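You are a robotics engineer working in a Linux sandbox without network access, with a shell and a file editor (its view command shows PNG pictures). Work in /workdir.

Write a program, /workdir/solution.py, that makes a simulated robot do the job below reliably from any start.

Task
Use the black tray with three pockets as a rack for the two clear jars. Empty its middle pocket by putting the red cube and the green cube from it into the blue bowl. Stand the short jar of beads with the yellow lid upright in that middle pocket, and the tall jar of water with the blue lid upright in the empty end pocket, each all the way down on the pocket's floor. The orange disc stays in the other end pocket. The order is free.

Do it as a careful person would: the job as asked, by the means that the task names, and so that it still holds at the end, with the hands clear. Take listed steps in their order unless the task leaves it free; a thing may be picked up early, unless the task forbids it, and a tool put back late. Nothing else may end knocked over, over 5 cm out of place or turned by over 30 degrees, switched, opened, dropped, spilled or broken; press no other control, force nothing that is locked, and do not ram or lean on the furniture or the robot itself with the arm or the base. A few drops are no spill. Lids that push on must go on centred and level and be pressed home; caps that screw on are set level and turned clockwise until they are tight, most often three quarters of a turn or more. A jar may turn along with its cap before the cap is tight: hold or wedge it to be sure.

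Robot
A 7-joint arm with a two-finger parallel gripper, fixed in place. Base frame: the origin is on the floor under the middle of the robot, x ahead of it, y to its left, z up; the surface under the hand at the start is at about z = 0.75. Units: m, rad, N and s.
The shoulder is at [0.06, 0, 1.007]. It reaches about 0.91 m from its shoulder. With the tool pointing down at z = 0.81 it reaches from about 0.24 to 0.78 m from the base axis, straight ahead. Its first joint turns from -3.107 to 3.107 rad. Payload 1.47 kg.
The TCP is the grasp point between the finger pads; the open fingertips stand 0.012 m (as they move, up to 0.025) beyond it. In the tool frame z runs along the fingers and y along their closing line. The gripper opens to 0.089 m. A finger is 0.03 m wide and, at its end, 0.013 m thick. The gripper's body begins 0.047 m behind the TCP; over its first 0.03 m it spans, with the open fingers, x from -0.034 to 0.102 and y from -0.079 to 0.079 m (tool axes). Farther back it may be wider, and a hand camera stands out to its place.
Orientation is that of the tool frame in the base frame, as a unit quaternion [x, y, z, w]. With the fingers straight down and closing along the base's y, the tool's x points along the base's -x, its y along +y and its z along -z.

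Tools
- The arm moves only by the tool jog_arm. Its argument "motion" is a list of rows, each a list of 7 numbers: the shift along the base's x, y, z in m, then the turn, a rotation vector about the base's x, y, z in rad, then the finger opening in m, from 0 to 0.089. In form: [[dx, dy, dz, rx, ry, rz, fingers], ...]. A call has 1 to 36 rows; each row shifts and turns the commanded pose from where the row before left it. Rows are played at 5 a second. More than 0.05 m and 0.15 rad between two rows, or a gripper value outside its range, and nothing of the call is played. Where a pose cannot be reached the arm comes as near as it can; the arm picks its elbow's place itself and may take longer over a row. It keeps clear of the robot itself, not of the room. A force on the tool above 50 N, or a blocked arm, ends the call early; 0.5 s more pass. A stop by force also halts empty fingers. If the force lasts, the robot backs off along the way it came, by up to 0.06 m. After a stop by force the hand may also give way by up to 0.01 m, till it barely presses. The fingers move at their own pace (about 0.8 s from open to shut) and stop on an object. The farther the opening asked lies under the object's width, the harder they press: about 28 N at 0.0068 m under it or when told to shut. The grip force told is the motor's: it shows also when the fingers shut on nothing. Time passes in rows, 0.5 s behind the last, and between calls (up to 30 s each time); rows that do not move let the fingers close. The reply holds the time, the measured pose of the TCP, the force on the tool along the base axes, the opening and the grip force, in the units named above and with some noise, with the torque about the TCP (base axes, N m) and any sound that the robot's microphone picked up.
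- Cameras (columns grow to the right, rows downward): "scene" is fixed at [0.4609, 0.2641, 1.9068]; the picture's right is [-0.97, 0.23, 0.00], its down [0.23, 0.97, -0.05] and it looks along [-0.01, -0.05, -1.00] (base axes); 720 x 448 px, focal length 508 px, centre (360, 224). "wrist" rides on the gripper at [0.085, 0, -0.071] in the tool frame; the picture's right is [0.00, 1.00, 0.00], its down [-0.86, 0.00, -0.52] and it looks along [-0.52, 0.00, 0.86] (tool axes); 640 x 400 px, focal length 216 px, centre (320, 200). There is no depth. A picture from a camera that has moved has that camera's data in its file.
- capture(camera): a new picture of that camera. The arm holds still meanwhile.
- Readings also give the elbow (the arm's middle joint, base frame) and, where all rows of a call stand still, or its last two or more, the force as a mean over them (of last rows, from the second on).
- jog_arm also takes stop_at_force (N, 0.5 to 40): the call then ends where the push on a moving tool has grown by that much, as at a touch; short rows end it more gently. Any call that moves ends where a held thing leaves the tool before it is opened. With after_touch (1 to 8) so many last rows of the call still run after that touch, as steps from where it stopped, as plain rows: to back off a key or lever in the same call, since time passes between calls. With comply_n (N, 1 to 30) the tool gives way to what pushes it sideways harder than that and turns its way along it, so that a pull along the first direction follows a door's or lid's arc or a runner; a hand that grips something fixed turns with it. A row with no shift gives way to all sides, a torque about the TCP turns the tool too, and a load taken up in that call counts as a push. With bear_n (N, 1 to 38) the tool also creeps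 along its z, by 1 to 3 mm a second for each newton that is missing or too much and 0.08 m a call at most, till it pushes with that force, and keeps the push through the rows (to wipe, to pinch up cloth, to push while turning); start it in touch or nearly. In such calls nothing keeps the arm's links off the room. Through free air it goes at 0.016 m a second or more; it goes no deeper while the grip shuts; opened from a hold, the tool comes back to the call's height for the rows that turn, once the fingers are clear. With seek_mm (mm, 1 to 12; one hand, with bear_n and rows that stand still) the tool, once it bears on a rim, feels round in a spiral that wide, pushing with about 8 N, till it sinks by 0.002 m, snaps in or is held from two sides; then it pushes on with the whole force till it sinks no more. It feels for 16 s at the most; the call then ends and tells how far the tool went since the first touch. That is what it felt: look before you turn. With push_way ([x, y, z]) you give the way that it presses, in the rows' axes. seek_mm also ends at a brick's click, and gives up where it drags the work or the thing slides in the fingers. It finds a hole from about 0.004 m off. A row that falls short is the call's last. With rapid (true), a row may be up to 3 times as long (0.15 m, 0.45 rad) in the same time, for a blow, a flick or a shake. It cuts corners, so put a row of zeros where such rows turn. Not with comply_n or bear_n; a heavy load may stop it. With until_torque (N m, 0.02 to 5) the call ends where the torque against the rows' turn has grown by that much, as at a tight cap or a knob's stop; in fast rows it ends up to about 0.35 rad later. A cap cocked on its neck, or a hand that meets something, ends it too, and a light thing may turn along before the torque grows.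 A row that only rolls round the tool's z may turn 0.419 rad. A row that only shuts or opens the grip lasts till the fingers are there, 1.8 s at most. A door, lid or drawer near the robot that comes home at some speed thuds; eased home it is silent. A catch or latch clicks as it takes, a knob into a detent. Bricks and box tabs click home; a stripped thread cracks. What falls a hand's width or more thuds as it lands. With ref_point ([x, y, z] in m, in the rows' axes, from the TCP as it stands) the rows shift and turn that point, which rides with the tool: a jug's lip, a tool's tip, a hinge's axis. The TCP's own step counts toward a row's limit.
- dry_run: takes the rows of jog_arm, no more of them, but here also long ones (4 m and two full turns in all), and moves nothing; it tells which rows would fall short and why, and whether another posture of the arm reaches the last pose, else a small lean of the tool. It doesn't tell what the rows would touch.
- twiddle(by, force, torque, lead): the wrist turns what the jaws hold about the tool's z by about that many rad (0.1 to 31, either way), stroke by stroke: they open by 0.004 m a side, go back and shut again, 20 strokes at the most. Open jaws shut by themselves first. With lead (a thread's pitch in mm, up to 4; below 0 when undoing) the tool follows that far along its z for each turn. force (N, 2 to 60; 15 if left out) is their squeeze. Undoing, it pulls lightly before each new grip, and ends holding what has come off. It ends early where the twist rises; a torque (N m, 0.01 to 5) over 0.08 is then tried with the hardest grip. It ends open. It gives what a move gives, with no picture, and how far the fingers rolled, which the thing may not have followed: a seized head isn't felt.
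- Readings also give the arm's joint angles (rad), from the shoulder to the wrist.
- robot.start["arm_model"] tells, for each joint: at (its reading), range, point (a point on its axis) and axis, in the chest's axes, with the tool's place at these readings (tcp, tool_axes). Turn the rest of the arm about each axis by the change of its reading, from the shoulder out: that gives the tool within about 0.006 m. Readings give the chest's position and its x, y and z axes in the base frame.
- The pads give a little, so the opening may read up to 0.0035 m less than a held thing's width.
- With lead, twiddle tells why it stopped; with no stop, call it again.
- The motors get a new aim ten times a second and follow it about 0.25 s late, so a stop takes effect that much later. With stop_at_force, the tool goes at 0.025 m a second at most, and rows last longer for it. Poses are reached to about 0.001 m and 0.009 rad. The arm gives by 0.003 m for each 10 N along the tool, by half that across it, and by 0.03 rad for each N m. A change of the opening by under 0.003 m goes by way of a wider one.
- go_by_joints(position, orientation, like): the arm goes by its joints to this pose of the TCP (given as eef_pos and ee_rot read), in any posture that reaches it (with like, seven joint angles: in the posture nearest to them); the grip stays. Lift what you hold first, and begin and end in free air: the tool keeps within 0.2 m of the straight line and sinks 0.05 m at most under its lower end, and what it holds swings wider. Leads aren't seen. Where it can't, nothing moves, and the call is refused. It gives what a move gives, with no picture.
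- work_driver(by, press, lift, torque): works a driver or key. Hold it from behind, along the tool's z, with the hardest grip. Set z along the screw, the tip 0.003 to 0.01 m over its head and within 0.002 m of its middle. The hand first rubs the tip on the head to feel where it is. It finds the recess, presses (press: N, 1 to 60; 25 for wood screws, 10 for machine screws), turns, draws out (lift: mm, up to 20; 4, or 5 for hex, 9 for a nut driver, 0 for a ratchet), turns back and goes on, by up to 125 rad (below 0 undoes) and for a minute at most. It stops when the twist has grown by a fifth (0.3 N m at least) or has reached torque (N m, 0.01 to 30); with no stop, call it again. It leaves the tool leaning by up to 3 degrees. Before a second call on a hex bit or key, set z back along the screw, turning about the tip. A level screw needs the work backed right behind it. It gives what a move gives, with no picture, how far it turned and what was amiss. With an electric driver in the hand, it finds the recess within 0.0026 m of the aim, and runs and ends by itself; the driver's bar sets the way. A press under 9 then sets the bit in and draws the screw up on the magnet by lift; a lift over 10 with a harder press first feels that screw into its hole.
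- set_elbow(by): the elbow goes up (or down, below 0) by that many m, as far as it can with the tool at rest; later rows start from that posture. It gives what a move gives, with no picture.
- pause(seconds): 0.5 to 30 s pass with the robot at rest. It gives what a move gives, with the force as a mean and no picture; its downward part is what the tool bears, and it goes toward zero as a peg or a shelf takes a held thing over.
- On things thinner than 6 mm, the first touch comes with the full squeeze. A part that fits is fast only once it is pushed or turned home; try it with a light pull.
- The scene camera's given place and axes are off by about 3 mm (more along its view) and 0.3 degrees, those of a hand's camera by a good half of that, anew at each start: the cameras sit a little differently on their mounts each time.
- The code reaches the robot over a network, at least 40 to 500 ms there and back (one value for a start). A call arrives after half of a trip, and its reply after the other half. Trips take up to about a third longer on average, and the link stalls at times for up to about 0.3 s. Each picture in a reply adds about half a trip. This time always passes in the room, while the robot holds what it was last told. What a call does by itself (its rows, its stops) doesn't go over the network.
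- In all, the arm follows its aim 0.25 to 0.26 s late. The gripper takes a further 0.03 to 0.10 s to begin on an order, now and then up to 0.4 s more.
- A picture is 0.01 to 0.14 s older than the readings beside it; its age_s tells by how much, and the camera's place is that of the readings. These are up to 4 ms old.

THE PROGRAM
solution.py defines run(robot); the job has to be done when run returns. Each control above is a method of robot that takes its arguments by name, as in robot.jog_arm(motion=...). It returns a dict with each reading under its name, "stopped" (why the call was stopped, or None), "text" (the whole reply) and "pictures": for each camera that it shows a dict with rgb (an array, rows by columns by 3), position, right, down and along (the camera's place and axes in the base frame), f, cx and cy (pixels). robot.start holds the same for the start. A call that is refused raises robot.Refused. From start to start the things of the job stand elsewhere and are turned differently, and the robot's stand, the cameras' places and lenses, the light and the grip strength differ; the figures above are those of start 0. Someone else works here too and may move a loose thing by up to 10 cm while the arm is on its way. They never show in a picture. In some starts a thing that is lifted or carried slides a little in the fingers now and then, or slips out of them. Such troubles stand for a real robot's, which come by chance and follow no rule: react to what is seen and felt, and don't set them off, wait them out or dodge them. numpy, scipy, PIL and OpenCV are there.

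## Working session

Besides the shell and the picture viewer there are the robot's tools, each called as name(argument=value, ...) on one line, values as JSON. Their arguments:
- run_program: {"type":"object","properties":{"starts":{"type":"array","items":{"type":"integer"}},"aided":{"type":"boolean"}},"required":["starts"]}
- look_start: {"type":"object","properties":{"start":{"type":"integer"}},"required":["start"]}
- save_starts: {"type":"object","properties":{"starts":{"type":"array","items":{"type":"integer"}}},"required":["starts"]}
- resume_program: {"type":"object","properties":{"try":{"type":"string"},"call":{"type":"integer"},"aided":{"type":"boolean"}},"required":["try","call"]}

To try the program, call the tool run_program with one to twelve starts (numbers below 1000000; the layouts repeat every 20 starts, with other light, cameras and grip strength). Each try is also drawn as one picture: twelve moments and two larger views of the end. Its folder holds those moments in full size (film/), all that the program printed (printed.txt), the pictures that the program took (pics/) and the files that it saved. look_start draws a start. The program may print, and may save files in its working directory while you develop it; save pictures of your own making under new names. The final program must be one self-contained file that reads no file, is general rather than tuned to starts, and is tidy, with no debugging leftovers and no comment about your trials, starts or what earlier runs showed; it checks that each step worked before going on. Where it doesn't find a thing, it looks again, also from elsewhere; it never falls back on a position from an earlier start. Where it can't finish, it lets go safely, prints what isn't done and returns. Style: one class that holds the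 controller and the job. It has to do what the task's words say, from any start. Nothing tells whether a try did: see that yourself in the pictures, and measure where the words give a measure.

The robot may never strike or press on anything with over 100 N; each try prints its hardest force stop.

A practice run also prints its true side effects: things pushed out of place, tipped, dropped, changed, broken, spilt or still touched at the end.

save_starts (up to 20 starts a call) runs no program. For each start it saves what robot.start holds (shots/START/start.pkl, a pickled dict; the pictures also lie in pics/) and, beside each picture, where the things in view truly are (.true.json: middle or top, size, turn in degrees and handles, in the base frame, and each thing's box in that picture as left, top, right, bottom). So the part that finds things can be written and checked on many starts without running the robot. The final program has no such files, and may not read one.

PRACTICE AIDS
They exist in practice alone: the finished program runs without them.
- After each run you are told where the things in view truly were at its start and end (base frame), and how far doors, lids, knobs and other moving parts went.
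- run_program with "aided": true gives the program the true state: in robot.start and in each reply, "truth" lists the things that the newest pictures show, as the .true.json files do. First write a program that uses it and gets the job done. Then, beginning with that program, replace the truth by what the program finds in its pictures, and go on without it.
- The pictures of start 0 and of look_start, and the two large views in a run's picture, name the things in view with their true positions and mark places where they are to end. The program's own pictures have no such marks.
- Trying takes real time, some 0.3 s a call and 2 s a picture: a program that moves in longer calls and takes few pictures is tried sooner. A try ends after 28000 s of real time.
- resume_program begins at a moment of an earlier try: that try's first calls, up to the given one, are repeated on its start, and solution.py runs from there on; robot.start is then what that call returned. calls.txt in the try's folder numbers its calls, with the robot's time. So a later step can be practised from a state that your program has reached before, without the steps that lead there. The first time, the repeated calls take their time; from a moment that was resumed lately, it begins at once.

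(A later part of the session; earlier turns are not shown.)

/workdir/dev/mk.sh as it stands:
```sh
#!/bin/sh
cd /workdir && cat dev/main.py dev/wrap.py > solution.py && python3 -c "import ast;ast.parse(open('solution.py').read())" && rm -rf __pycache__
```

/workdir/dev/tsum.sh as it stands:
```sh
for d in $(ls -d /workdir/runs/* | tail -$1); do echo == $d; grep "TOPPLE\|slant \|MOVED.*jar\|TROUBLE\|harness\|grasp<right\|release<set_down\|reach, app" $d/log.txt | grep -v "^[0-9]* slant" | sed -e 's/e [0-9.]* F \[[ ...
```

run_program(starts=[110,111,116,119], aided=true)

```text
start 110: the program ran to its end; ended at 224 s after 153 calls; force stops 0; side effects: none; picture: runs/022_start110/film.png
truly, at the start (base frame, m): wooden cube middle [0.489, 0.277, 0.766], turned -45.0 degrees; sample bowl middle [0.352, 0.64, 0.774], turned -127.0 degrees; wooden cube middle [0.458, 0.246, 0.766], turned -45.0 degrees; bead jar middle [0.132, 0.561, 0.796], turned 138.0 degrees; sorting tray middle compartment top [0.474, 0.262, 0.753], turned -45.0 degrees; water jar middle [0.607, 0.013, 0.824], turned 120.0 degrees; sorting tray right compartment top [0.525, 0.209, 0.753], turned -45.0 degrees; disc piece middle [0.422, 0.314, 0.756], turned -45.0 degrees; bead jar lid middle [0.132, 0.561, 0.839], turned 138.0 degrees; black sorting tray middle [0.474, 0.262, 0.766], turned -45.0 degrees; cleaning cloth middle [0.37, 0.637, 0.763]; sponge middle [0.601, 0.432, 0.766]; trainer mains plug middle [0.711, 0.35, 0.795], turned -45.0 degrees
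truly, at the end (base frame, m): wooden cube middle [0.489, 0.277, 0.766], turned -45.0 degrees; sample bowl middle [0.352, 0.64, 0.774], turned -127.0 degrees; wooden cube middle [0.458, 0.246, 0.766], turned -45.0 degrees; bead jar middle [0.234, 0.502, 0.796], turned 149.0 degrees; sorting tray middle compartment top [0.474, 0.262, 0.753], turned -45.0 degrees; water jar middle [0.565, 0.06, 0.824], turned 43.0 degrees; sorting tray right compartment top [0.525, 0.209, 0.753], turned -45.0 degrees; water jar lid middle [0.565, 0.06, 0.894], turned 43.0 degrees; black sorting tray middle [0.474, 0.262, 0.766], turned -45.0 degrees
Trouble: stood.
Trouble: stood.

start 111: the program ran to its end; ended at 198 s after 114 calls; force stops 0; side effects: none; picture: runs/022_start111/film.png
truly, at the start (base frame, m): wooden cube middle [0.454, 0.242, 0.766], turned -45.0 degrees; sample bowl middle [0.457, 0.625, 0.773], turned -135.0 degrees; wooden cube middle [0.423, 0.211, 0.766], turned -45.0 degrees; bead jar middle [0.233, 0.46, 0.796], turned 72.0 degrees; sorting tray middle compartment top [0.438, 0.226, 0.753], turned -45.0 degrees; water jar middle [0.593, 0.006, 0.824], turned -98.0 degrees; sorting tray right compartment top [0.49, 0.174, 0.753], turned -45.0 degrees; bead jar lid middle [0.233, 0.46, 0.839], turned 72.0 degrees; disc piece middle [0.386, 0.279, 0.756], turned -45.0 degrees; black sorting tray middle [0.438, 0.226, 0.766], turned -45.0 degrees; cleaning cloth middle [0.331, 0.602, 0.763]; sponge middle [0.566, 0.396, 0.766]
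truly, at the end (base frame, m): wooden cube middle [0.454, 0.242, 0.766], turned -45.0 degrees; sample bowl middle [0.457, 0.625, 0.773], turned -135.0 degrees; wooden cube middle [0.423, 0.211, 0.766], turned -45.0 degrees; bead jar middle [0.298, 0.403, 0.796], turned -106.0 degrees; sorting tray middle compartment top [0.438, 0.226, 0.753], turned -45.0 degrees; water jar middle [0.566, 0.05, 0.824], turned -168.0 degrees; sorting tray right compartment top [0.49, 0.174, 0.753], turned -45.0 degrees; water jar lid middle [0.566, 0.05, 0.894], turned -168.0 degrees; black sorting tray middle [0.438, 0.226, 0.766], turned -45.0 degrees; trainer mains plug middle [0.676, 0.314, 0.795], turned -45.0 degrees; disc piece middle [0.386, 0.279, 0.756], turned -45.0 degrees
truly, parts that move: top middle parts cabinet drawer slides from 0 (shut) to 125 (open) mm: 0 at the start, 0 to 0 on the way, 0 at the end; top right parts cabinet drawer slides from 0 (shut) to 125 (open) mm: 0 at the start, 0 to 0 on the way, 0 at the end; middle middle parts cabinet drawer slides from 0 (shut) to 125 (open) mm: 0 at the start, 0 to 0 on the way, 0 at the end
Trouble: stood.
Trouble: stood.

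start 116: the program ran to its end; ended at 215 s after 139 calls; force stops 0; side effects: none; picture: runs/022_start116/film.png
truly, at the start (base frame, m): wooden cube middle [0.525, 0.242, 0.766], turned -45.0 degrees; sample bowl middle [0.556, 0.635, 0.773], turned -24.0 degrees; wooden cube middle [0.493, 0.211, 0.766], turned -45.0 degrees; bead jar middle [0.174, 0.426, 0.796], turned -151.0 degrees; sorting tray middle compartment top [0.509, 0.226, 0.753], turned -45.0 degrees; water jar middle [0.738, 0.03, 0.824], turned -130.0 degrees; sorting tray right compartment top [0.561, 0.174, 0.753], turned -45.0 degrees; bead jar lid middle [0.174, 0.426, 0.839], turned -151.0 degrees; disc piece middle [0.457, 0.279, 0.756], turned -45.0 degrees; black sorting tray middle [0.509, 0.226, 0.766], turned -45.0 degrees; sponge middle [0.636, 0.396, 0.766]; cleaning cloth middle [0.401, 0.602, 0.763]
truly, at the end (base frame, m): wooden cube middle [0.525, 0.242, 0.766], turned -45.0 degrees; sample bowl middle [0.556, 0.635, 0.773], turned -24.0 degrees; wooden cube middle [0.493, 0.211, 0.766], turned -45.0 degrees; bead jar middle [0.234, 0.427, 0.796], turned -158.0 degrees; sorting tray middle compartment top [0.509, 0.226, 0.753], turned -45.0 degrees; water jar middle [0.664, 0.123, 0.781], turned 178.0 degrees; sorting tray right compartment top [0.561, 0.174, 0.753], turned -45.0 degrees; water jar lid middle [0.666, 0.193, 0.781], turned 178.0 degrees; black sorting tray middle [0.509, 0.226, 0.766], turned -45.0 degrees; disc piece middle [0.457, 0.279, 0.756], turned -45.0 degrees; trainer mains plug middle [0.747, 0.314, 0.795], turned -45.0 degrees; sponge middle [0.636, 0.396, 0.766]
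truly, parts that move: left latch lever turns from 0 (shut) to 110 (open) degrees: -0 at the start, -0 to -0 on the way, -0 at the end; left latch loop turns from 0 (shut) to 170 (open) degrees: 0 at the start, 0 to 0 on the way, 0 at the end; spray bottle trigger turns from 0 (shut) to 20 (open) degrees: -0 at the start, -0 to -0 on the way, -0 at the end; top middle parts cabinet drawer slides from 0 (shut) to 125 (open) mm: 0 at the start, 0 to 0 on the way, 0 at the end; top right parts cabinet drawer slides from 0 (shut) to 125 (open) mm: 0 at the start, 0 to 0 on the way, 0 at the end; middle middle parts cabinet drawer slides from 0 (shut) to 125 (open) mm: 0 at the start, 0 to 0 on the way, 0 at the end; ribbon cable turns from -70 (shut) to 70 (open) degrees: 0 at the start, 0 to 0 on the way, 0 at the end
Trouble: stood.
Trouble: there is no room to stand the fallen water jar up.
Trouble: there is no room to stand the fallen water jar up.
Trouble: there is no room to stand the fallen water jar up.

start 119: the program ran to its end; ended at 279 s after 167 calls; force stops 0; side effects: none; picture: runs/022_start119/film.png
truly, at the start (base frame, m): wooden cube middle [0.489, 0.206, 0.766], turned -45.0 degrees; sample bowl middle [0.432, 0.458, 0.774], turned 46.0 degrees; wooden cube middle [0.458, 0.175, 0.766], turned -45.0 degrees; bead jar middle [0.293, 0.228, 0.796], turned 124.0 degrees; sorting tray middle compartment top [0.474, 0.191, 0.753], turned -45.0 degrees; water jar middle [0.687, -0.011, 0.824], turned -5.0 degrees; sorting tray right compartment top [0.526, 0.138, 0.753], turned -45.0 degrees; bead jar lid middle [0.293, 0.228, 0.839], turned 124.0 degrees; cleaning cloth middle [0.368, 0.566, 0.763]; disc piece middle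 [0.422, 0.243, 0.756], turned -45.0 degrees; spray bottle trigger middle [0.441, 0.804, 0.975], turned to -0.0 degrees (shut 0.0, open 20.0); sponge middle [0.601, 0.361, 0.766]; black sorting tray middle [0.474, 0.191, 0.766], turned -45.0 degrees
truly, at the end (base frame, m): wooden cube middle [0.489, 0.206, 0.766], turned -45.0 degrees; sample bowl middle [0.432, 0.458, 0.774], turned 46.0 degrees; wooden cube middle [0.458, 0.175, 0.766], turned -45.0 degrees; bead jar middle [0.318, 0.217, 0.796], turned 132.0 degrees; sorting tray middle compartment top [0.474, 0.191, 0.753], turned -45.0 degrees; water jar middle [0.646, 0.004, 0.824], turned -100.0 degrees; sorting tray right compartment top [0.526, 0.138, 0.753], turned -45.0 degrees; water jar lid middle [0.646, 0.004, 0.894], turned -100.0 degrees; black sorting tray middle [0.474, 0.191, 0.766], turned -45.0 degrees; bead jar lid middle [0.318, 0.217, 0.839], turned 132.0 degrees; trainer mains plug middle [0.711, 0.279, 0.795], turned -45.0 degrees; disc piece middle [0.422, 0.243, 0.756], turned -45.0 degrees
truly, parts that move: spray bottle trigger turns from 0 (shut) to 20 (open) degrees: -0 at the start, -0 to -0 on the way, -0 at the end; left latch loop turns from 0 (shut) to 170 (open) degrees: 0 at the start, 0 to 0 on the way, 0 at the end
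Trouble: the fallen bead jar slipped out.
Trouble: stood.
Trouble: stood.
```

```bash
sh /workdir/dev/tsum.sh 4
```

```text
== /workdir/runs/022_start110
TOPPLE bead jar [0.233 0.473 0.8   1.466 1.297]
  MOVED bead jar [ 0.106 -0.081 -0.016] to [0.238, 0.48, 0.78] tilt 90 
56 set_fingers<grasp<right_jar 1 t 97.9 [0.2349, 0.4639, 0.7804] j [1.3, 0.3, -0.1, 2.3, 0.2, 0.4, -0.4]  g 0.0575  
   slant 0.12
   slant 0.07
81 set_fingers<release<set_down 1 t 123.7 [0.24, 0.479, 0.8174] j [1.5, 1.4, -0.3, 0.4, -0.2, 2.2, -0.6]  g 0.0653  
  MOVED bead jar [-0.004  0.022  0.016] to [0.234, 0.502, 0.796] tilt 0 
TROUBLE stood
TOPPLE water jar [ 0.597  0.041  0.868 -0.559  0.652]
  MOVED water jar [-0.038  0.04  -0.043] to [0.569, 0.053, 0.781] tilt 90 
122 set_fingers<grasp<right_jar 1 t 184.6 [0.5275, 0.077, 0.7839] j [-0.1, 0.3, 0.3, 2.3, -0.4, 0.4, 1.0]  g 0.0614  
   slant -0.7
   slant -0.23
147 set_fingers<release<set_down 1 t 214.3 [0.5657, 0.0561, 0.8752] j [-0.3, 0.4, 0.3, 1.8, 0.3, 1.2, 0.9]  g 0.0694  
  MOVED water jar [-0.004  0.007  0.043] to [0.565, 0.06, 0.824] tilt 0 
TROUBLE stood
== /workdir/runs/022_start111
TOPPLE bead jar [ 0.288  0.396  0.799 -0.085  1.301]
  MOVED bead jar [ 0.062 -0.06  -0.016] to [0.295, 0.4, 0.78] tilt 90 
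56 set_fingers<grasp<right_jar 1 t 110.3 [0.2769, 0.4039, 0.7803] j [1.7, 0.3, -0.5, 2.3, -0.7, 0.5, -1.1]  g 0.0583  
   slant 0.05
   slant -0.1
81 set_fingers<release<set_down 1 t 144.1 [0.2954, 0.3989, 0.8167] j [0.8, 0.7, 0.2, 2.7, 0.0, -1.4, -0.2]  g 0.0662  
  MOVED bead jar [0.003 0.003 0.016] to [0.298, 0.403, 0.796] tilt 0 
TROUBLE stood
TOPPLE water jar [ 0.585  0.017  0.868 -1.106 -0.65 ]
  MOVED water jar [-0.027  0.044  0.   ] to [0.566, 0.05, 0.824] tilt 0 
TROUBLE stood
== /workdir/runs/022_start116
TOPPLE bead jar [0.227 0.397 0.8   2.03  1.3  ]
  MOVED bead jar [ 0.051 -0.02  -0.016] to [0.225, 0.406, 0.78] tilt 90 
56 set_fingers<grasp<right_jar 1 t 101.9 [0.2317, 0.3918, 0.7819] j [1.6, 0.2, -0.5, 2.5, 0.5, 0.4, -1.3]  g 0.0578  
   slant 0.05
   slant 0.06
81 set_fingers<release<set_down 1 t 130.1 [0.2259, 0.4061, 0.8182] j [1.4, 1.0, -0.4, 1.2, 0.2, 2.0, -0.2]  g 0.0651  
  MOVED bead jar [0.009 0.021 0.016] to [0.234, 0.427, 0.796] tilt 0 
TROUBLE stood
TOPPLE water jar [ 0.668  0.088  0.869 -1.734  0.65 ]
  MOVED water jar [-0.074  0.093 -0.043] to [0.664, 0.123, 0.781] tilt 90 
TROUBLE there is no room to stand the fallen water jar up
TROUBLE there is no room to stand the fallen water jar up
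TROUBLE there is no room to stand the fallen water jar up
== /workdir/runs/022_start119
TOPPLE bead jar [ 0.313  0.222  0.8   -0.82   1.298]
  MOVED bead jar [ 0.029 -0.015 -0.016] to [0.322, 0.213, 0.78] tilt 90 
56 set_fingers<grasp<right_jar 1 t 107.9 [0.3094, 0.2236, 0.7828] j [-0.8, -0.5, 1.9, 2.6, -0.3, 0.7, 2.3]  g 0.0583  
TROUBLE the fallen bead jar slipped out
71 set_fingers<grasp<right_jar 1 t 136.2 [0.3087, 0.2279, 0.7821] j [-0.8, -0.5, 2.0, 2.5, -0.3, 0.8, 2.3]  g 0.059  
   slant -0.05
   slant -0.07
96 set_fingers<release<set_down 1 t 170.0 [0.3173, 0.2156, 0.8163] j [0.5, 0.4, 0.3, 2.1, -0.2, 1.4, -0.1]  g 0.0667  
  MOVED bead jar [-0.003  0.002  0.016] to [0.318, 0.217, 0.796] tilt 0 
TROUBLE stood
TOPPLE water jar [ 0.671  0.005  0.869 -0.589  0.648]
  MOVED water jar [-0.04   0.02  -0.043] to [0.647, 0.009, 0.781] tilt 90 
136 set_fingers<grasp<right_jar 1 t 233.9 [0.6062, 0.0292, 0.7826] j [0.0, 0.4, 0.1, 2.2, -0.7, 0.3, 1.2]  g 0.0598  
   slant -0.08
   slant -0.08
161 set_fingers<release<set_down 1 t 266.8 [0.6453, 0.0084, 0.873] j [-0.5, 0.8, 0.3, 1.4, 0.7, 1.5, 0.9]  g 0.0674  
  MOVED water jar [-0.001 -0.005  0.043] to [0.646, 0.004, 0.824] tilt 0 
TROUBLE stood
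```

```bash
cd /workdir && cp dev/main.py dev/main_v5.py && sh dev/mk.sh
```

```text
(no output)
```

run_program(starts=[82,102,120,121,123,124], aided=true)

```text
start 82: the program ran to its end; ended at 194 s after 130 calls; force stops 0; side effects: none; picture: runs/023_start82/film.png
truly, at the start (base frame, m): wooden cube middle [0.277, -0.489, 0.766], turned -135.0 degrees; sample bowl middle [0.61, -0.663, 0.773], turned 11.0 degrees; wooden cube middle [0.246, -0.458, 0.766], turned -135.0 degrees; bead jar middle [0.497, -0.173, 0.796], turned -175.0 degrees; sorting tray middle compartment top [0.262, -0.474, 0.753], turned -135.0 degrees; water jar middle [0.052, -0.713, 0.824], turned 121.0 degrees; sorting tray right compartment top [0.209, -0.526, 0.753], turned -135.0 degrees; bead jar lid middle [0.497, -0.173, 0.839], turned -175.0 degrees; cleaning cloth middle [0.637, -0.366, 0.763]; disc piece middle [0.314, -0.422, 0.756], turned -135.0 degrees
truly, at the end (base frame, m): wooden cube middle [0.596, -0.654, 0.769], turned -135.0 degrees; sample bowl middle [0.609, -0.663, 0.773], turned 11.0 degrees; wooden cube middle [0.62, -0.671, 0.771], turned -150.0 degrees; bead jar middle [0.261, -0.474, 0.8], turned 156.0 degrees; sorting tray middle compartment top [0.262, -0.474, 0.753], turned -135.0 degrees; water jar middle [0.211, -0.523, 0.828], turned 166.0 degrees; sorting tray right compartment top [0.209, -0.526, 0.753], turned -135.0 degrees; sponge middle [0.431, -0.601, 0.766]; trainer mains plug middle [0.349, -0.711, 0.795], turned -135.0 degrees; bead jar lid middle [0.261, -0.474, 0.843], turned 156.0 degrees; water jar lid middle [0.211, -0.523, 0.898], turned 166.0 degrees; cleaning cloth middle [0.637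, -0.366, 0.763]; spray bottle middle [0.849, -0.467, 0.885], turned -135.0 degrees; top right parts cabinet drawer middle [0.85, -0.832, 0.958], slid to 0.0 (shut 0.0, open 0.125); disc piece middle [0.314, -0.422, 0.756], turned -135.0 degrees; top middle parts cabinet drawer middle [0.936, -0.745, 0.958], slid to 0.0 (shut 0.0, open 0.125)
truly, parts that move: left latch lever turns from 0 (shut) to 110 (open) degrees: -0 at the start, -0 to -0 on the way, -0 at the end; left latch loop turns from 0 (shut) to 170 (open) degrees: 0 at the start, 0 to 0 on the way, 0 at the end; top right parts cabinet drawer slides from 0 (shut) to 125 (open) mm: 0 at the start, 0 to 0 on the way, 0 at the end; middle right parts cabinet drawer slides from 0 (shut) to 125 (open) mm: 0 at the start, 0 to 0 on the way, 0 at the end; top middle parts cabinet drawer slides from 0 (shut) to 125 (open) mm: 0 at the start, 0 to 0 on the way, 0 at the end; middle middle parts cabinet drawer slides from 0 (shut) to 125 (open) mm: 0 at the start, 0 to 0 on the way, 0 at the end; bottom right parts cabinet drawer slides from 0 (shut) to 125 (open) mm: 0 at the start, 0 to 0 on the way, 0 at the end; bottom middle parts cabinet drawer slides from 0 (shut) to 125 (open) mm: 0 at the start, 0 to 0 on the way, 0 at the end
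Trouble: the bead jar slipped out.
Done: both cubes are in the bowl and both jars stand in their pockets.

start 102: the program ran to its end; ended at 210 s after 116 calls; force stops 0; side effects: none; picture: runs/023_start102/film.png
truly, at the start (base frame, m): wooden cube middle [0.277, -0.489, 0.766], turned -135.0 degrees; sample bowl middle [0.61, -0.663, 0.773], turned 11.0 degrees; wooden cube middle [0.246, -0.458, 0.766], turned -135.0 degrees; bead jar middle [0.497, -0.173, 0.796], turned -175.0 degrees; sorting tray middle compartment top [0.262, -0.474, 0.753], turned -135.0 degrees; water jar middle [0.052, -0.713, 0.824], turned 121.0 degrees; sorting tray right compartment top [0.209, -0.526, 0.753], turned -135.0 degrees; disc piece middle [0.314, -0.422, 0.756], turned -135.0 degrees; black sorting tray middle [0.262, -0.474, 0.766], turned -135.0 degrees; bead jar lid middle [0.497, -0.173, 0.839], turned -175.0 degrees; sponge middle [0.431, -0.601, 0.766]; trainer mains plug middle [0.349, -0.711, 0.795], turned -135.0 degrees
truly, at the end (base frame, m): wooden cube middle [0.601, -0.653, 0.769], turned -94.0 degrees; sample bowl middle [0.61, -0.663, 0.773], turned 11.0 degrees; wooden cube middle [0.623, -0.676, 0.773], turned -142.0 degrees; bead jar middle [0.261, -0.472, 0.8], turned 162.0 degrees; sorting tray middle compartment top [0.262, -0.474, 0.753], turned -135.0 degrees; water jar middle [0.207, -0.524, 0.828], turned 171.0 degrees; sponge middle [0.431, -0.601, 0.766]; trainer mains plug middle [0.349, -0.711, 0.795], turned -135.0 degrees; bead jar lid middle [0.261, -0.472, 0.843], turned 162.0 degrees; water jar lid middle [0.207, -0.524, 0.898], turned 171.0 degrees; cleaning cloth middle [0.637, -0.366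, 0.763]; spray bottle middle [0.849, -0.467, 0.885], turned -135.0 degrees; top right parts cabinet drawer middle [0.849, -0.832, 0.958], slid to 0.0 (shut 0.0, open 0.125); disc piece middle [0.314, -0.422, 0.756], turned -135.0 degrees; middle right parts cabinet drawer middle [0.849, -0.832, 0.871], slid to 0.0 (shut 0.0, open 0.125); black sorting tray middle [0.262, -0.474, 0.766], turned -135.0 degrees
truly, parts that move: left latch lever turns from 0 (shut) to 110 (open) degrees: -0 at the start, -0 to -0 on the way, -0 at the end; left latch loop turns from 0 (shut) to 170 (open) degrees: 0 at the start, 0 to 0 on the way, 0 at the end; top right parts cabinet drawer slides from 0 (shut) to 125 (open) mm: 0 at the start, 0 to 0 on the way, 0 at the end; middle right parts cabinet drawer slides from 0 (shut) to 125 (open) mm: 0 at the start, 0 to 0 on the way, 0 at the end; middle middle parts cabinet drawer slides from 0 (shut) to 125 (open) mm: 0 at the start, 0 to 0 on the way, 0 at the end; bottom right parts cabinet drawer slides from 0 (shut) to 125 (open) mm: 0 at the start, 0 to 0 on the way, 0 at the end; bottom middle parts cabinet drawer slides from 0 (shut) to 125 (open) mm: 0 at the start, 0 to 0 on the way, 0 at the end
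Done: both cubes are in the bowl and both jars stand in their pockets.

start 120: the program ran to its end; ended at 192 s after 114 calls; force stops 0; side effects: none; picture: runs/023_start120/film.png
truly, at the start (base frame, m): wooden cube middle [0.525, 0.242, 0.766], turned -45.0 degrees; sample bowl middle [0.502, 0.488, 0.773], turned 0.0 degrees; wooden cube middle [0.493, 0.211, 0.766], turned -45.0 degrees; bead jar middle [0.25, 0.419, 0.796], turned 10.0 degrees; sorting tray middle compartment top [0.509, 0.226, 0.753], turned -45.0 degrees; water jar middle [0.821, 0.0, 0.824], turned -59.0 degrees; sorting tray right compartment top [0.561, 0.174, 0.753], turned -45.0 degrees; bead jar lid middle [0.25, 0.419, 0.839], turned 10.0 degrees; cleaning cloth middle [0.402, 0.602, 0.763]
truly, at the end (base frame, m): wooden cube middle [0.509, 0.497, 0.769], turned -43.0 degrees; sample bowl middle [0.502, 0.488, 0.773], turned 0.0 degrees; wooden cube middle [0.492, 0.478, 0.769], turned -40.0 degrees; bead jar middle [0.509, 0.228, 0.8], turned -11.0 degrees; water jar middle [0.56, 0.173, 0.828], turned -14.0 degrees; bead jar lid middle [0.509, 0.228, 0.843], turned -11.0 degrees; water jar lid middle [0.56, 0.173, 0.898], turned -14.0 degrees; cleaning cloth middle [0.402, 0.602, 0.763]; sponge middle [0.636, 0.396, 0.766]; disc piece middle [0.457, 0.279, 0.756], turned -45.0 degrees; black sorting tray middle [0.509, 0.226, 0.766], turned -45.0 degrees; trainer mains plug middle [0.747, 0.314, 0.795], turned -45.0 degrees; spray bottle middle [0.502, 0.813, 0.885], turned -45.0 degrees
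truly, parts that move: left latch lever turns from 0 (shut) to 110 (open) degrees: -0 at the start, -0 to -0 on the way, -0 at the end; carrying handle turns from 0 (shut) to 90 (open) degrees: -0 at the start, -0 to -0 on the way, -0 at the end; ribbon cable turns from -70 (shut) to 70 (open) degrees: 0 at the start, 0 to 0 on the way, 0 at the end; left latch loop turns from 0 (shut) to 170 (open) degrees: 0 at the start, 0 to 0 on the way, 0 at the end
Done: both cubes are in the bowl and both jars stand in their pockets.

start 121: the program ran to its end; ended at 171 s after 115 calls; force stops 0; side effects: none; picture: runs/023_start121/film.png
truly, at the start (base frame, m): wooden cube middle [0.312, 0.383, 0.766], turned -45.0 degrees; sample bowl middle [0.472, 0.685, 0.773], turned 140.0 degrees; wooden cube middle [0.281, 0.352, 0.766], turned -45.0 degrees; bead jar middle [0.122, 0.443, 0.796], turned 105.0 degrees; sorting tray middle compartment top [0.297, 0.368, 0.753], turned -45.0 degrees; water jar middle [0.617, 0.096, 0.824], turned 117.0 degrees; sorting tray right compartment top [0.349, 0.315, 0.753], turned -45.0 degrees; water jar lid middle [0.617, 0.096, 0.894], turned 117.0 degrees; trainer mains plug middle [0.534, 0.456, 0.795], turned -45.0 degrees; black sorting tray middle [0.297, 0.368, 0.766], turned -45.0 degrees; disc piece middle [0.245, 0.42, 0.756], turned -45.0 degrees; sponge middle [0.424, 0.538, 0.766]
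truly, at the end (base frame, m): wooden cube middle [0.48, 0.7, 0.769], turned -28.0 degrees; sample bowl middle [0.472, 0.685, 0.773], turned 140.0 degrees; wooden cube middle [0.466, 0.673, 0.769], turned -34.0 degrees; bead jar middle [0.293, 0.367, 0.8], turned 63.0 degrees; sorting tray middle compartment top [0.297, 0.368, 0.753], turned -45.0 degrees; water jar middle [0.349, 0.316, 0.828], turned 152.0 degrees; sorting tray right compartment top [0.349, 0.315, 0.753], turned -45.0 degrees; sponge middle [0.424, 0.538, 0.766]; trainer mains plug middle [0.534, 0.456, 0.795], turned -45.0 degrees; top right parts cabinet drawer middle [0.655, 0.956, 0.958], slid to 0.0 (shut 0.0, open 0.125); water jar lid middle [0.349, 0.316, 0.898], turned 152.0 degrees; bead jar lid middle [0.293, 0.367, 0.843], turned 63.0 degrees; spray bottle middle [0.29, 0.955, 0.885], turned -45.0 degrees; middle right parts cabinet drawer middle [0.655, 0.956, 0.871], slid to 0.0 (shut 0.0, open 0.125); cleaning cloth middle [0.189, 0.743, 0.763]
truly, parts that move: left latch lever turns from 0 (shut) to 110 (open) degrees: -0 at the start, -0 to -0 on the way, -0 at the end; left latch loop turns from 0 (shut) to 170 (open) degrees: 0 at the start, 0 to 0 on the way, 0 at the end; carrying handle turns from 0 (shut) to 90 (open) degrees: -0 at the start, -0 to -0 on the way, -0 at the end; ribbon cable turns from -70 (shut) to 70 (open) degrees: 0 at the start, 0 to 0 on the way, 0 at the end; top right parts cabinet drawer slides from 0 (shut) to 125 (open) mm: 0 at the start, 0 to 0 on the way, 0 at the end; middle right parts cabinet drawer slides from 0 (shut) to 125 (open) mm: 0 at the start, 0 to 0 on the way, 0 at the end; bottom right parts cabinet drawer slides from 0 (shut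) to 125 (open) mm: 0 at the start, 0 to 0 on the way, 0 at the end; bottom middle parts cabinet drawer slides from 0 (shut) to 125 (open) mm: 0 at the start, 0 to 0 on the way, 0 at the end
Done: both cubes are in the bowl and both jars stand in their pockets.

start 123: the program ran to its end; ended at 171 s after 116 calls; force stops 0; side effects: none; picture: runs/023_start123/film.png
truly, at the start (base frame, m): wooden cube middle [0.56, 0.207, 0.766], turned -45.0 degrees; sample bowl middle [0.71, 0.501, 0.773], turned 54.0 degrees; wooden cube middle [0.529, 0.176, 0.766], turned -45.0 degrees; bead jar middle [0.29, 0.408, 0.796], turned -117.0 degrees; sorting tray middle compartment top [0.544, 0.191, 0.753], turned -45.0 degrees; water jar middle [0.73, 0.104, 0.824], turned 109.0 degrees; sorting tray right compartment top [0.596, 0.139, 0.753], turned -45.0 degrees; bead jar lid middle [0.29, 0.408, 0.839], turned -117.0 degrees; disc piece middle [0.493, 0.244, 0.756], turned -45.0 degrees; black sorting tray middle [0.544, 0.191, 0.766], turned -45.0 degrees; cleaning cloth middle [0.437, 0.566, 0.763]; sponge middle [0.672, 0.361, 0.766]
truly, at the end (base frame, m): wooden cube middle [0.72, 0.51, 0.769], turned -63.0 degrees; sample bowl middle [0.71, 0.501, 0.773], turned 54.0 degrees; wooden cube middle [0.696, 0.491, 0.772], turned -49.0 degrees; bead jar middle [0.543, 0.188, 0.8], turned -133.0 degrees; sorting tray middle compartment top [0.544, 0.191, 0.753], turned -45.0 degrees; water jar middle [0.593, 0.138, 0.828], turned 145.0 degrees; sponge middle [0.672, 0.361, 0.766]; trainer mains plug middle [0.782, 0.279, 0.795], turned -45.0 degrees; water jar lid middle [0.593, 0.138, 0.898], turned 145.0 degrees; bead jar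 lid middle [0.543, 0.188, 0.843], turned -133.0 degrees; spray bottle trigger middle [0.511, 0.804, 0.975], turned to -0.0 degrees (shut 0.0, open 20.0); cleaning cloth middle [0.437, 0.566, 0.763]; spray bottle middle [0.537, 0.778, 0.885], turned -45.0 degrees; top right parts cabinet drawer middle [0.902, 0.779, 0.958], slid to 0.0 (shut 0.0, open 0.125); disc piece middle [0.493, 0.244, 0.756], turned -45.0 degrees; black sorting tray middle [0.544, 0.191, 0.766], turned -45.0 degrees
truly, parts that move: left latch lever turns from 0 (shut) to 110 (open) degrees: -0 at the start, -0 to -0 on the way, -0 at the end; left latch loop turns from 0 (shut) to 170 (open) degrees: 0 at the start, 0 to 0 on the way, 0 at the end; top right parts cabinet drawer slides from 0 (shut) to 125 (open) mm: 0 at the start, 0 to 0 on the way, 0 at the end; spray bottle trigger turns from 0 (shut) to 20 (open) degrees: -0 at the start, -0 to -0 on the way, -0 at the end; middle right parts cabinet drawer slides from 0 (shut) to 125 (open) mm: 0 at the start, 0 to 0 on the way, 0 at the end; top middle parts cabinet drawer slides from 0 (shut) to 125 (open) mm: 0 at the start, 0 to 0 on the way, 0 at the end; bottom right parts cabinet drawer slides from 0 (shut) to 125 (open) mm: 0 at the start, 0 to 0 on the way, 0 at the end
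Done: both cubes are in the bowl and both jars stand in their pockets.

start 124: the program ran to its end; ended at 229 s after 116 calls; force stops 0; side effects: none; picture: runs/023_start124/film.png
truly, at the start (base frame, m): wooden cube middle [0.56, 0.277, 0.766], turned -45.0 degrees; sample bowl middle [0.594, 0.673, 0.773], turned -104.0 degrees; wooden cube middle [0.529, 0.246, 0.766], turned -45.0 degrees; bead jar middle [0.204, 0.552, 0.796], turned 34.0 degrees; sorting tray middle compartment top [0.544, 0.262, 0.753], turned -45.0 degrees; water jar middle [0.881, 0.006, 0.824], turned 75.0 degrees; sorting tray right compartment top [0.596, 0.209, 0.753], turned -45.0 degrees
truly, at the end (base frame, m): wooden cube middle [0.586, 0.668, 0.769], turned -38.0 degrees; sample bowl middle [0.594, 0.672, 0.773], turned -104.0 degrees; wooden cube middle [0.608, 0.687, 0.773], turned -38.0 degrees; bead jar middle [0.544, 0.262, 0.8], turned 3.0 degrees; sorting tray middle compartment top [0.544, 0.262, 0.753], turned -45.0 degrees; water jar middle [0.596, 0.206, 0.828], turned 119.0 degrees; spray bottle trigger middle [0.511, 0.875, 0.975], turned to -0.0 degrees (shut 0.0, open 20.0); cleaning cloth middle [0.437, 0.637, 0.763]; spray bottle middle [0.537, 0.849, 0.885], turned -45.0 degrees; sponge middle [0.672, 0.432, 0.766]; bead jar lid middle [0.544, 0.262, 0.843], turned 3.0 degrees; disc piece middle [0.493, 0.314, 0.756], turned -45.0 degrees; water jar lid middle [0.596, 0.206, 0.898], turned 119.0 degrees; trainer mains plug middle [0.782, 0.35, 0.795], turned -45.0 degrees
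truly, parts that move: carrying handle turns from 0 (shut) to 90 (open) degrees: -0 at the start, -0 to -0 on the way, -0 at the end; ribbon cable turns from -70 (shut) to 70 (open) degrees: 0 at the start, 0 to 0 on the way, 0 at the end; ribbon cable turns from -70 (shut) to 70 (open) degrees: -0 at the start, -0 to -0 on the way, -0 at the end; left latch lever turns from 0 (shut) to 110 (open) degrees: -0 at the start, -0 to -0 on the way, -0 at the end; left latch loop turns from 0 (shut) to 170 (open) degrees: 0 at the start, 0 to 0 on the way, 0 at the end; ribbon cable turns from -70 (shut) to 70 (open) degrees: 0 at the start, 0 to 0 on the way, 0 at the end; spray bottle trigger turns from 0 (shut) to 20 (open) degrees: -0 at the start, -0 to -0 on the way, -0 at the end; top middle parts cabinet drawer slides from 0 (shut) to 125 (open) mm: 0 at the start, 0 to 0 on the way, 0 at the end
Done: both cubes are in the bowl and both jars stand in their pockets.
```

```bash
cd /workdir && python3 dev/sum.py $(ls runs | tail -1 | cut -c1-3) | cut -c1-170
```

```text
== 023_start102 ['calib True [ 0.2  0.1  0.8  0.1 -3.5  0.5] 0.751'] 432813
== 023_start120 ['calib True [ 1.2 -1.2 -1.7 -1.   0.6  6.7] 0.7522'] 499625
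== 023_start121 ['calib True [ 0.7  0.7 -0.9  1.3 -4.  -1.4] 0.7512'] 931388
== 023_start123 ['calib True [ 1.4  0.1 -3.   0.3  3.7  1.8] 0.7521'] 173345
== 023_start124 ['calib True [-0.2 -0.5 -1.2 -0.3  0.8  0.5] 0.7508'] 375369
== 023_start82 ['calib True [ 0.9  0.3  2.7  1.5 10.1  4. ] 0.7509'] 303035
   114 TROUBLE the bead jar slipped out
   120   MOVED bead jar [-0.006 -0.005  0.   ] to [0.491, -0.178, 0.796] tilt 0 tcp [ 0.246 -0.44   0.952] held None
```

```bash
cd /workdir && wc -l dev/main.py && sed -n 1,380p dev/main.py
```

```text
1047 dev/main.py
"""Moves two cubes from a tray into a bowl, then racks two jars in the tray's free pockets.

A pose of the hand is [x, y, z, yaw, lean]: the fingers lean from straight down toward the
heading yaw, which is also the side of the hand camera. A place of a thing is [x, y, z, yaw]
of the middle of its foot. The tray's own x runs from the disc's pocket to the other end.
A fallen jar's place is on the table under its lid, and its own x runs toward its foot.
"""
from contextlib import suppress
from copy import copy
from itertools import product
from types import SimpleNamespace

import cv2
import numpy as np
from numpy.linalg import norm
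from scipy.optimize import least_squares
from scipy.spatial.transform import Rotation

UP = np.array([0.0, 0.0, 1.0])
RISE = np.array([0.0, 0.0, 1.0, 0.0, 0.0])

TABLE = 0.75
TRAY = np.array([0.224, 0.096, 0.032])
POCKET = np.array([0.070, 0.089])
PITCH = 0.074
FLOOR = 0.0035
BOWL_FLOOR = 0.008
CUBE = 0.025
LID = 0.015
CUBES = ("red cube", "green cube")
JARS = ("bead jar", "water jar")
FALLEN = {f"fallen {name}": name for name in JARS}
ROUND = {
    "disc": SimpleNamespace(radius=0.0205, height=0.005, pocket=-1),
    "bead jar": SimpleNamespace(radius=0.030, height=0.096, lid=0.0255, grip=0.063, pocket=0),
    "water jar": SimpleNamespace(radius=0.031, height=0.151, lid=0.0263, grip=0.120, pocket=1),
    "bowl": SimpleNamespace(radius=0.059, height=0.046),
}
HUES = {"red cube": (1, 18), "disc": (27, 13), "bead jar": (46, 15), "green cube": (131, 37),
        "water jar": (214, 27), "bowl": (214, 27)}

# How far outside its true outline a thing's edge shows in a picture, in pixels.
BLOOM = {"red cube": 0.3, "green cube": 0.3, "bead jar": 0.8, "water jar": 0.3, "tray": -0.3}

# The torque of the hanging water jar about its grip, in N m for each rad that it is out of plumb.
SWAY = 0.17

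WIDE = 0.089
WRIST = 0.247
WRIST_OFFSET = 0.076
REACH = 0.63
LEAST_ROOM = 0.001
ENOUGH_ROOM = 0.003
HOVER = 0.06
LOOK_HEIGHT = 0.20
SEARCH_HEIGHT = 0.33
LEANS = np.arange(0, 1.05, 0.07)
TRIES = 4
PASSES = 3


class JarRacker:
    """The controller and the job. A step that fails raises RuntimeError and is tried anew."""

    def __init__(self, robot):
        self.robot = robot
        self.shoulder = np.add(robot.start["chest position"], robot.start["arm_model"]["point"][1])
        self.read(robot.start)
        picture = robot.start["pictures"]["wrist"]
        self.eye = (picture["position"] - self.pose[:3]) @ self.axes
        self.gaze = picture["along"] @ self.axes
        self.mount = np.zeros(6)
        self.opening = WIDE
        self.table = TABLE
        self.places = {}
        self.held = None
        self.misses = []
        self.prepared = False
        self.done = set()

    # Geometry

    @staticmethod
    def wrap(angle, period=2 * np.pi):
        return (angle + period / 2) % period - period / 2

    @staticmethod
    def heading(yaw):
        return np.array([np.cos(yaw), np.sin(yaw), 0.0])

    @staticmethod
    def spin(yaw):
        return Rotation.from_rotvec(yaw * UP).as_matrix()

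    @staticmethod
    def apart(one, other):
        return norm(one[:2] - other[:2])

    @staticmethod
    def block(*spans, spacing=1.0):
        ticks = [np.linspace(low, high, 1 + int(np.ceil(abs(high - low) / spacing))) for low, high in spans]
        return np.array(list(product(*ticks)))

    @staticmethod
    def drum(radius, heights, count=36):
        angles = np.linspace(0, 2 * np.pi, count, endpoint=False)
        return np.array([[radius * np.cos(a), radius * np.sin(a), z] for z in heights for a in angles])

    @staticmethod
    def off_box(local, size):
        excess = np.abs(local[..., :2]) - size / 2
        return norm(np.maximum(excess, 0), axis=-1) + np.minimum(excess.max(-1), 0)

    @staticmethod
    def fingertip(gap):
        return np.sqrt(0.055 ** 2 - (gap / 2 - 0.009) ** 2) - 0.030

    def bearing(self, spot):
        return np.arctan2(spot[1] - self.shoulder[1], spot[0] - self.shoulder[0])

    def out_at(self, bearing):
        """A spot on the table in easy reach, at about this bearing."""
        return self.shoulder * (1, 1, 0) + 0.5 * self.heading(np.clip(bearing, -1.4, 1.4)) + self.table * UP

    def orient(self, yaw, lean):
        out = self.heading(yaw)
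        x, z = np.cos(lean) * out + np.sin(lean) * UP, np.sin(lean) * out - np.cos(lean) * UP
        return np.column_stack([x, np.cross(z, x), z])

    def to_base(self, place, points):
        return points @ self.spin(place[3]).T + place[:3]

    def to_local(self, place, points):
        return (points - place[:3]) @ self.spin(place[3])

    def pocket(self, index):
        tray = self.places["tray"]
        return np.append(self.to_base(tray, np.array([index * PITCH, 0, FLOOR])), tray[3])

    def in_pocket(self, spot, index):
        return self.off_box(self.to_local(self.pocket(index), spot[:3]), POCKET) < 0

    def in_bowl(self, spot):
        return "bowl" in self.places and self.apart(spot, self.places["bowl"]) < ROUND["bowl"].radius - 0.007

    def ground(self, spot):
        if "tray" in self.places and any(self.in_pocket(spot, k) for k in (-1, 0, 1)):
            return self.table + FLOOR
        return self.table + BOWL_FLOOR * self.in_bowl(spot)

    @staticmethod
    def laid(name, points):
        """Turns points of a standing jar into those of the fallen one."""
        jar, (x, y, z) = ROUND[FALLEN[name]], np.transpose(points)
        return np.transpose([jar.height - LID / 2 - z, y, jar.radius + x])

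    def solid(self, name):
        """Points on a thing that can be carried, in its own axes."""
        if name in CUBES:
            return self.block((-CUBE / 2, CUBE / 2), (-CUBE / 2, CUBE / 2), (0, CUBE))
        if name in FALLEN:
            return self.laid(name, self.solid(FALLEN[name]))
        return self.drum(ROUND[name].radius, np.linspace(0, ROUND[name].height, 4))

    def marking(self, name):
        """Points whose outline is that of the thing's coloured part, in its own axes."""
        if name in CUBES:
            return self.solid(name)
        if name in FALLEN:
            return self.laid(name, self.marking(FALLEN[name]))
        if name == "tray":
            x, y = TRAY[:2] / 2 - 0.005
            return np.vstack([self.drum(0.005, (0, TRAY[2]), 12) + c for c in self.block((-x, x), (-y, y), (0, 0))])
        thing = ROUND[name]
        if name in JARS:
            return self.drum(thing.lid, (thing.height - LID, thing.height))
        return self.drum(thing.radius, (thing.height,))

    def hand(self, gap):
        """Points on the hand in tool axes, and the margin that each should keep."""
        tip, y = self.fingertip(gap), gap / 2
        finger = np.vstack([self.block((-0.015, 0.015), (y, y + 0.013), (tip - d, tip - d), spacing=0.0045)
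                            for d in (0, 0.015, 0.03)]
                           + [[[x, y + 0.013 + 0.022 * t, tip - 0.03 - 0.026 * t] for x in (-0.019, 0, 0.019)]
                              for t in (0.25, 0.5, 0.75, 1)])
        body = np.vstack([self.block((-0.034, 0.034), (-0.079, 0.079), (-0.077, -0.047), spacing=0.02),
                          self.block((0.05, 0.102), (-0.025, 0.025), (-0.097, -0.047), spacing=0.025),
                          self.drum(0.052, np.linspace(-WRIST, -0.1, 5), 12)])
        margins = np.repeat([0.0, 0.006], [2 * len(finger), len(body)])
        return np.vstack([finger, finger * (1, -1, 1), body]), margins

    def room(self, points, ignore=()):
        """Each point's distance from the known things; below zero inside one."""
        least = np.ones(points.shape[:-1])
        for name, place in self.places.items():
            if name in ignore or name == "disc":
                continue
            local = self.to_local(place, points)
            if name == "tray":
                pockets = np.min([self.off_box(local - (k * PITCH, 0, 0), POCKET) for k in (-1, 0, 1)], 0)
                aside, height = np.maximum(self.off_box(local, TRAY[:2]), -pockets), TRAY[2]
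            elif name in CUBES:
                aside, height = self.off_box(local, CUBE), CUBE
            elif name in FALLEN:
                low, high = self.solid(name).min(0), self.solid(name).max(0)
                aside, height = self.off_box(local - (low + high) / 2, (high - low)[:2]), high[2]
            else:
                aside, height = norm(local[..., :2], axis=-1) - ROUND[name].radius, ROUND[name].height
            if name in JARS:
                aside = aside + (ROUND[name].radius - ROUND[name].lid) * (local[..., 2] > height - LID)
            least = np.minimum(least, np.maximum(aside, local[..., 2] - height))
        return least

    # Planning

    def reaches(self, pose):
        along = self.orient(*pose[3:])[:, 2]
        wrist = pose[:3] - WRIST * along - self.shoulder
        axial = wrist @ along
        return np.hypot(axial, norm(wrist - axial * along) - WRIST_OFFSET) < REACH

    def drawn_in(self, pose):
        """The pose, brought toward the robot until it is within reach."""
        pose = np.array(pose)
        while not self.reaches(pose) and self.apart(pose, self.shoulder) > 0.3:
            pose[:3] -= 0.01 * self.heading(self.bearing(pose))
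        return pose

    def vantage(self, spot, height, turn=0.0, lean=None):
        """A pose at this height over the table from which the hand camera looks at the spot."""
        if lean is None:
            plumb = np.arctan2(-self.gaze[0], self.gaze[2])
            lean = plumb * np.clip((self.apart(spot, self.shoulder) - 0.2) / 0.15, 0, 1)
        yaw = self.bearing(spot) + turn
        eye, gaze = (self.orient(yaw, lean) @ v for v in (self.eye, self.gaze))
        tcp = spot[:3] + gaze * (self.table + height + eye[2] - spot[2]) / gaze[2] - eye
        return self.drawn_in([*tcp, yaw, lean])

    def roomiest(self, spot, turns, gaps, tcps, lift, ignore=(), leans=LEANS, between=()):
        """The pose and opening at a spot that leave the hand most room, simple ones preferred.

        turns holds pairs of a yaw and its cost; tcps(axes, gap) gives pairs of a TCP and its cost.
        Only the things named in ignore or between may lie between the fingertips.
        """
        ahead = self.bearing(spot)
        options = []
        for (yaw, cost), lean, (rank, gap) in product(turns, leans, enumerate(gaps)):
            turn = self.wrap(yaw - ahead)
            misses = sum(self.apart(m, spot) < 0.02 and abs(self.wrap(m[3] - yaw, np.pi)) < 0.5 for m in self.misses)
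            if abs(turn) < 2.2:
                options.append((cost + 0.0003 * (abs(turn) + rank) + 0.001 * (lean + 2 * misses), ahead + turn, lean, gap))
        hands = {gap: self.hand(gap) for gap in gaps}
        best = SimpleNamespace(score=-np.inf, room=-np.inf)
        for cost, yaw, lean, gap in sorted(options):
            if ENOUGH_ROOM - cost < best.score:
                break
            axes = self.orient(yaw, lean)
            spots, costs = map(np.array, zip(*tcps(axes, gap)))
            if not all(self.reaches(np.array([*spots.mean(0), yaw, lean]) + h * RISE) for h in (0, lift)):
                continue
            points, margins = hands[gap]
            jaws = self.block((-0.015, 0.015), (-gap / 2, gap / 2), (self.fingertip(gap),) * 2, spacing=0.005)
            room = np.minimum((self.room(spots[:, None] + points @ axes.T, ignore) - margins).min(1),
                              self.room(spots[:, None] + jaws @ axes.T, ignore + between).min(1))
            scores = np.minimum(room, ENOUGH_ROOM) - costs - cost
            k = scores.argmax()
            if scores[k] > best.score:
                best = SimpleNamespace(score=scores[k], room=room[k], pose=np.array([*spots[k], yaw, lean]), gap=gap)
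        return best

    def plan_cube_grasp(self, name):
        cube = self.places[name]

        def tcps(axes, gap):
            sin, cos = axes[2, 0], -axes[2, 2]
            out = np.cross(UP, axes[:, 1])
            tcp = cube[:3] + (0.006 + self.fingertip(CUBE) * cos + 0.015 * sin) * UP - 0.017 * sin * out
            return [(tcp + x * out + y * axes[:, 1], 0.1 * abs(x) + 0.05 * abs(y))
                    for x in (-0.008, -0.004, 0, 0.004, 0.008) for y in np.linspace(-1, 1, 5) * (gap - CUBE) / 3]

        turns = [(cube[3] + k * np.pi / 2 + skew, 0.004 * abs(skew)) for k in range(4) for skew in (-0.2, 0, 0.2)]
        return self.roomiest(cube, turns, (0.05, 0.034, 0.03), tcps, 0.07, leans=LEANS[::2], between=(name,))

    def plan_cube_press(self, name):
        """Plans to set the shut fingertips on a cube's top."""
        cube = self.places[name]

        def tcps(axes, gap):
            tcp = cube[:3] + CUBE * UP - self.fingertip(gap) * axes[:, 2]
            return [(tcp + s, 0.05 * norm(s)) for s in self.block((-0.008, 0.008), (-0.008, 0.008), (0, 0), spacing=0.002)]

        return self.roomiest(cube, [(cube[3] + k * np.pi / 4, 0) for k in range(8)], (0.0,), tcps, 0.07, (name,))

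    def plan_cube_slide(self, name):
        """The level shift that brings a cube to where the fingers have room on two of its sides."""
        steps = self.block((-0.03, 0.03), (-0.03, 0.03), (0, 0), spacing=0.002)

        def room(x, y, shares=(1,)):
            patch = self.block((-x / 2, x / 2), (-y / 2, y / 2), (CUBE / 2, CUBE / 2), spacing=0.005)
            patches = self.to_base(self.places[name], patch) + steps[:, None] * np.reshape(shares, (-1, 1, 1, 1))
            return self.room(patches, (name,)).min((0, 2))

        passable = room(CUBE, CUBE, np.linspace(0, 1, 6)) > np.minimum(room(CUBE, CUBE, (0,)), 0) - 0.001
        score = np.maximum(room(0.03, 0.06), room(0.06, 0.03)) + 0.1 * room(0, 0) - 0.03 * norm(steps, axis=1)
        return steps[np.where(passable, score, -1).argmax()]

    def plan_around(self, tcp, gap, ignore, leans=LEANS):
        """Plans for a round thing, which the hand may meet at any yaw."""
        turns = [(self.bearing(tcp) + turn, 0) for turn in np.arange(-2.1, 2.2, 0.3)]
        return self.roomiest(tcp, turns, (gap,), lambda *_: [(tcp, 0)], 0.065, ignore, leans)

    def plan_jar_grasp(self, name):
        return self.plan_around(self.places[name][:3] + ROUND[name].grip * UP, WIDE, (name,))

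    def plan_righting(self, name):
        """Plans a slanting grasp of a fallen jar, and the pose, a quarter turn on, that stands it up where it lies.

        Near the robot the hand leans out only a little, lest the wrist come straight. It leans back only as far
        as its camera clears the table; the short jar, heavy at its foot, does the rest of the turn by itself.
        """
        jar, place = ROUND[FALLEN[name]], self.places[name]
        tcp, middle = self.to_base(place, self.laid(name, np.outer((jar.grip, jar.height / 2), UP)))
        standing = middle + (jar.grip - jar.radius) * UP
        most_out = 2.2 * max(self.apart(tcp, self.shoulder) - 0.36, 0.07)
        most_back = -np.arcsin(min(jar.grip / 0.085, 1))
        for lean in (0.75, -0.5, 0.9, 0.55, -0.35, 0.35, 1.05, -0.2, 0.15, -0.05):
            yaw = place[3] + np.pi * (lean < 0)
            if lean * np.cos(yaw - self.bearing(tcp)) > most_out:
                continue
            grasp = self.roomiest(tcp, [(yaw, 0)], (WIDE, 2 * jar.radius + 0.01), lambda *_: [(tcp, 0)], 0.03, (name,), (lean,))
            stand = self.plan_around(standing, WIDE, (name,), (max(lean - np.sign(lean) * np.pi / 2, most_back),))
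            if min(grasp.room, stand.room) > LEAST_ROOM:
                return grasp, stand
        raise RuntimeError(f"there is no room to stand the {name} up")

    def plan_seat(self, name):
        """Plans the pose that stands the held jar on its pocket's floor, best with the fingers closing along the tray."""
        pocket = self.pocket(ROUND[name].pocket)
        tcp = pocket[:3] + ROUND[name].grip * UP
        turns = [(pocket[3] + k * np.pi / 2, 0.0 if k % 2 else 0.01) for k in range(4)]
        plan = self.roomiest(pocket, turns, (self.held.gap + 0.008,), lambda *_: [(tcp, 0)], 0.06, leans=self.held.origin[4:])
        if plan.room < -0.007:
            raise RuntimeError(f"there is no room at the pocket for the {name}")
        return plan.pose

    def clear_height(self, goal, lowest):
        """The lowest level at which the hand and its load pass the known things on the way to a goal."""
        points = self.hand(self.state["finger_gap"])[0]
        if self.held:
            points = np.vstack([points, self.held.points])
        count = 3 + int(self.apart(goal, self.pose) / 0.015 + abs(goal[3] - self.pose[3]) / 0.15)
        swept = np.array([points @ self.orient(*p[3:]).T + (*p[:2], 0) for p in np.linspace(self.pose, goal, count)])
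        for z in lowest + np.arange(0, 0.25, 0.01):
            room = self.room(swept + z * UP).min(1)
            if room.min() > min(0.02, room[0], room[-1]) - 0.002:
                break
        return z

    # Moving

    def read(self, reply):
        self.state = reply
        self.axes = Rotation.from_quat(reply["ee_rot"]).as_matrix()
        rough = self.bearing(reply["eef_pos"]) - reply["joint angles"][-1]
        yaw = rough + self.wrap(np.arctan2(self.axes[0, 1], -self.axes[1, 1]) - rough)
        self.pose = np.array([*reply["eef_pos"], yaw, np.arctan2(self.axes[2, 0], -self.axes[2, 2])])

    def jog(self, steps, **options):
        """Plays rows of shifts and turns; tells whether a touch ended them."""
        reply = self.robot.jog_arm(motion=[[*map(float, step), self.opening] for step in steps], **options)
        self.read(reply)
        if self.held and reply["finger_gap"] < self.held.gap / 2:
            name, self.held = self.held.name, None
            self.places[name] = np.array([*self.pose[:2], self.ground(self.pose), 0.0])
            raise RuntimeError(f"the {name} slipped out")
        if any(key.startswith("out of reach") for key in reply):
            raise RuntimeError("a pose was out of reach")
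        if reply["stopped"] and not options:
            raise RuntimeError(f"the arm was stopped: {reply['stopped']}")
        return bool(reply["stopped"])
```

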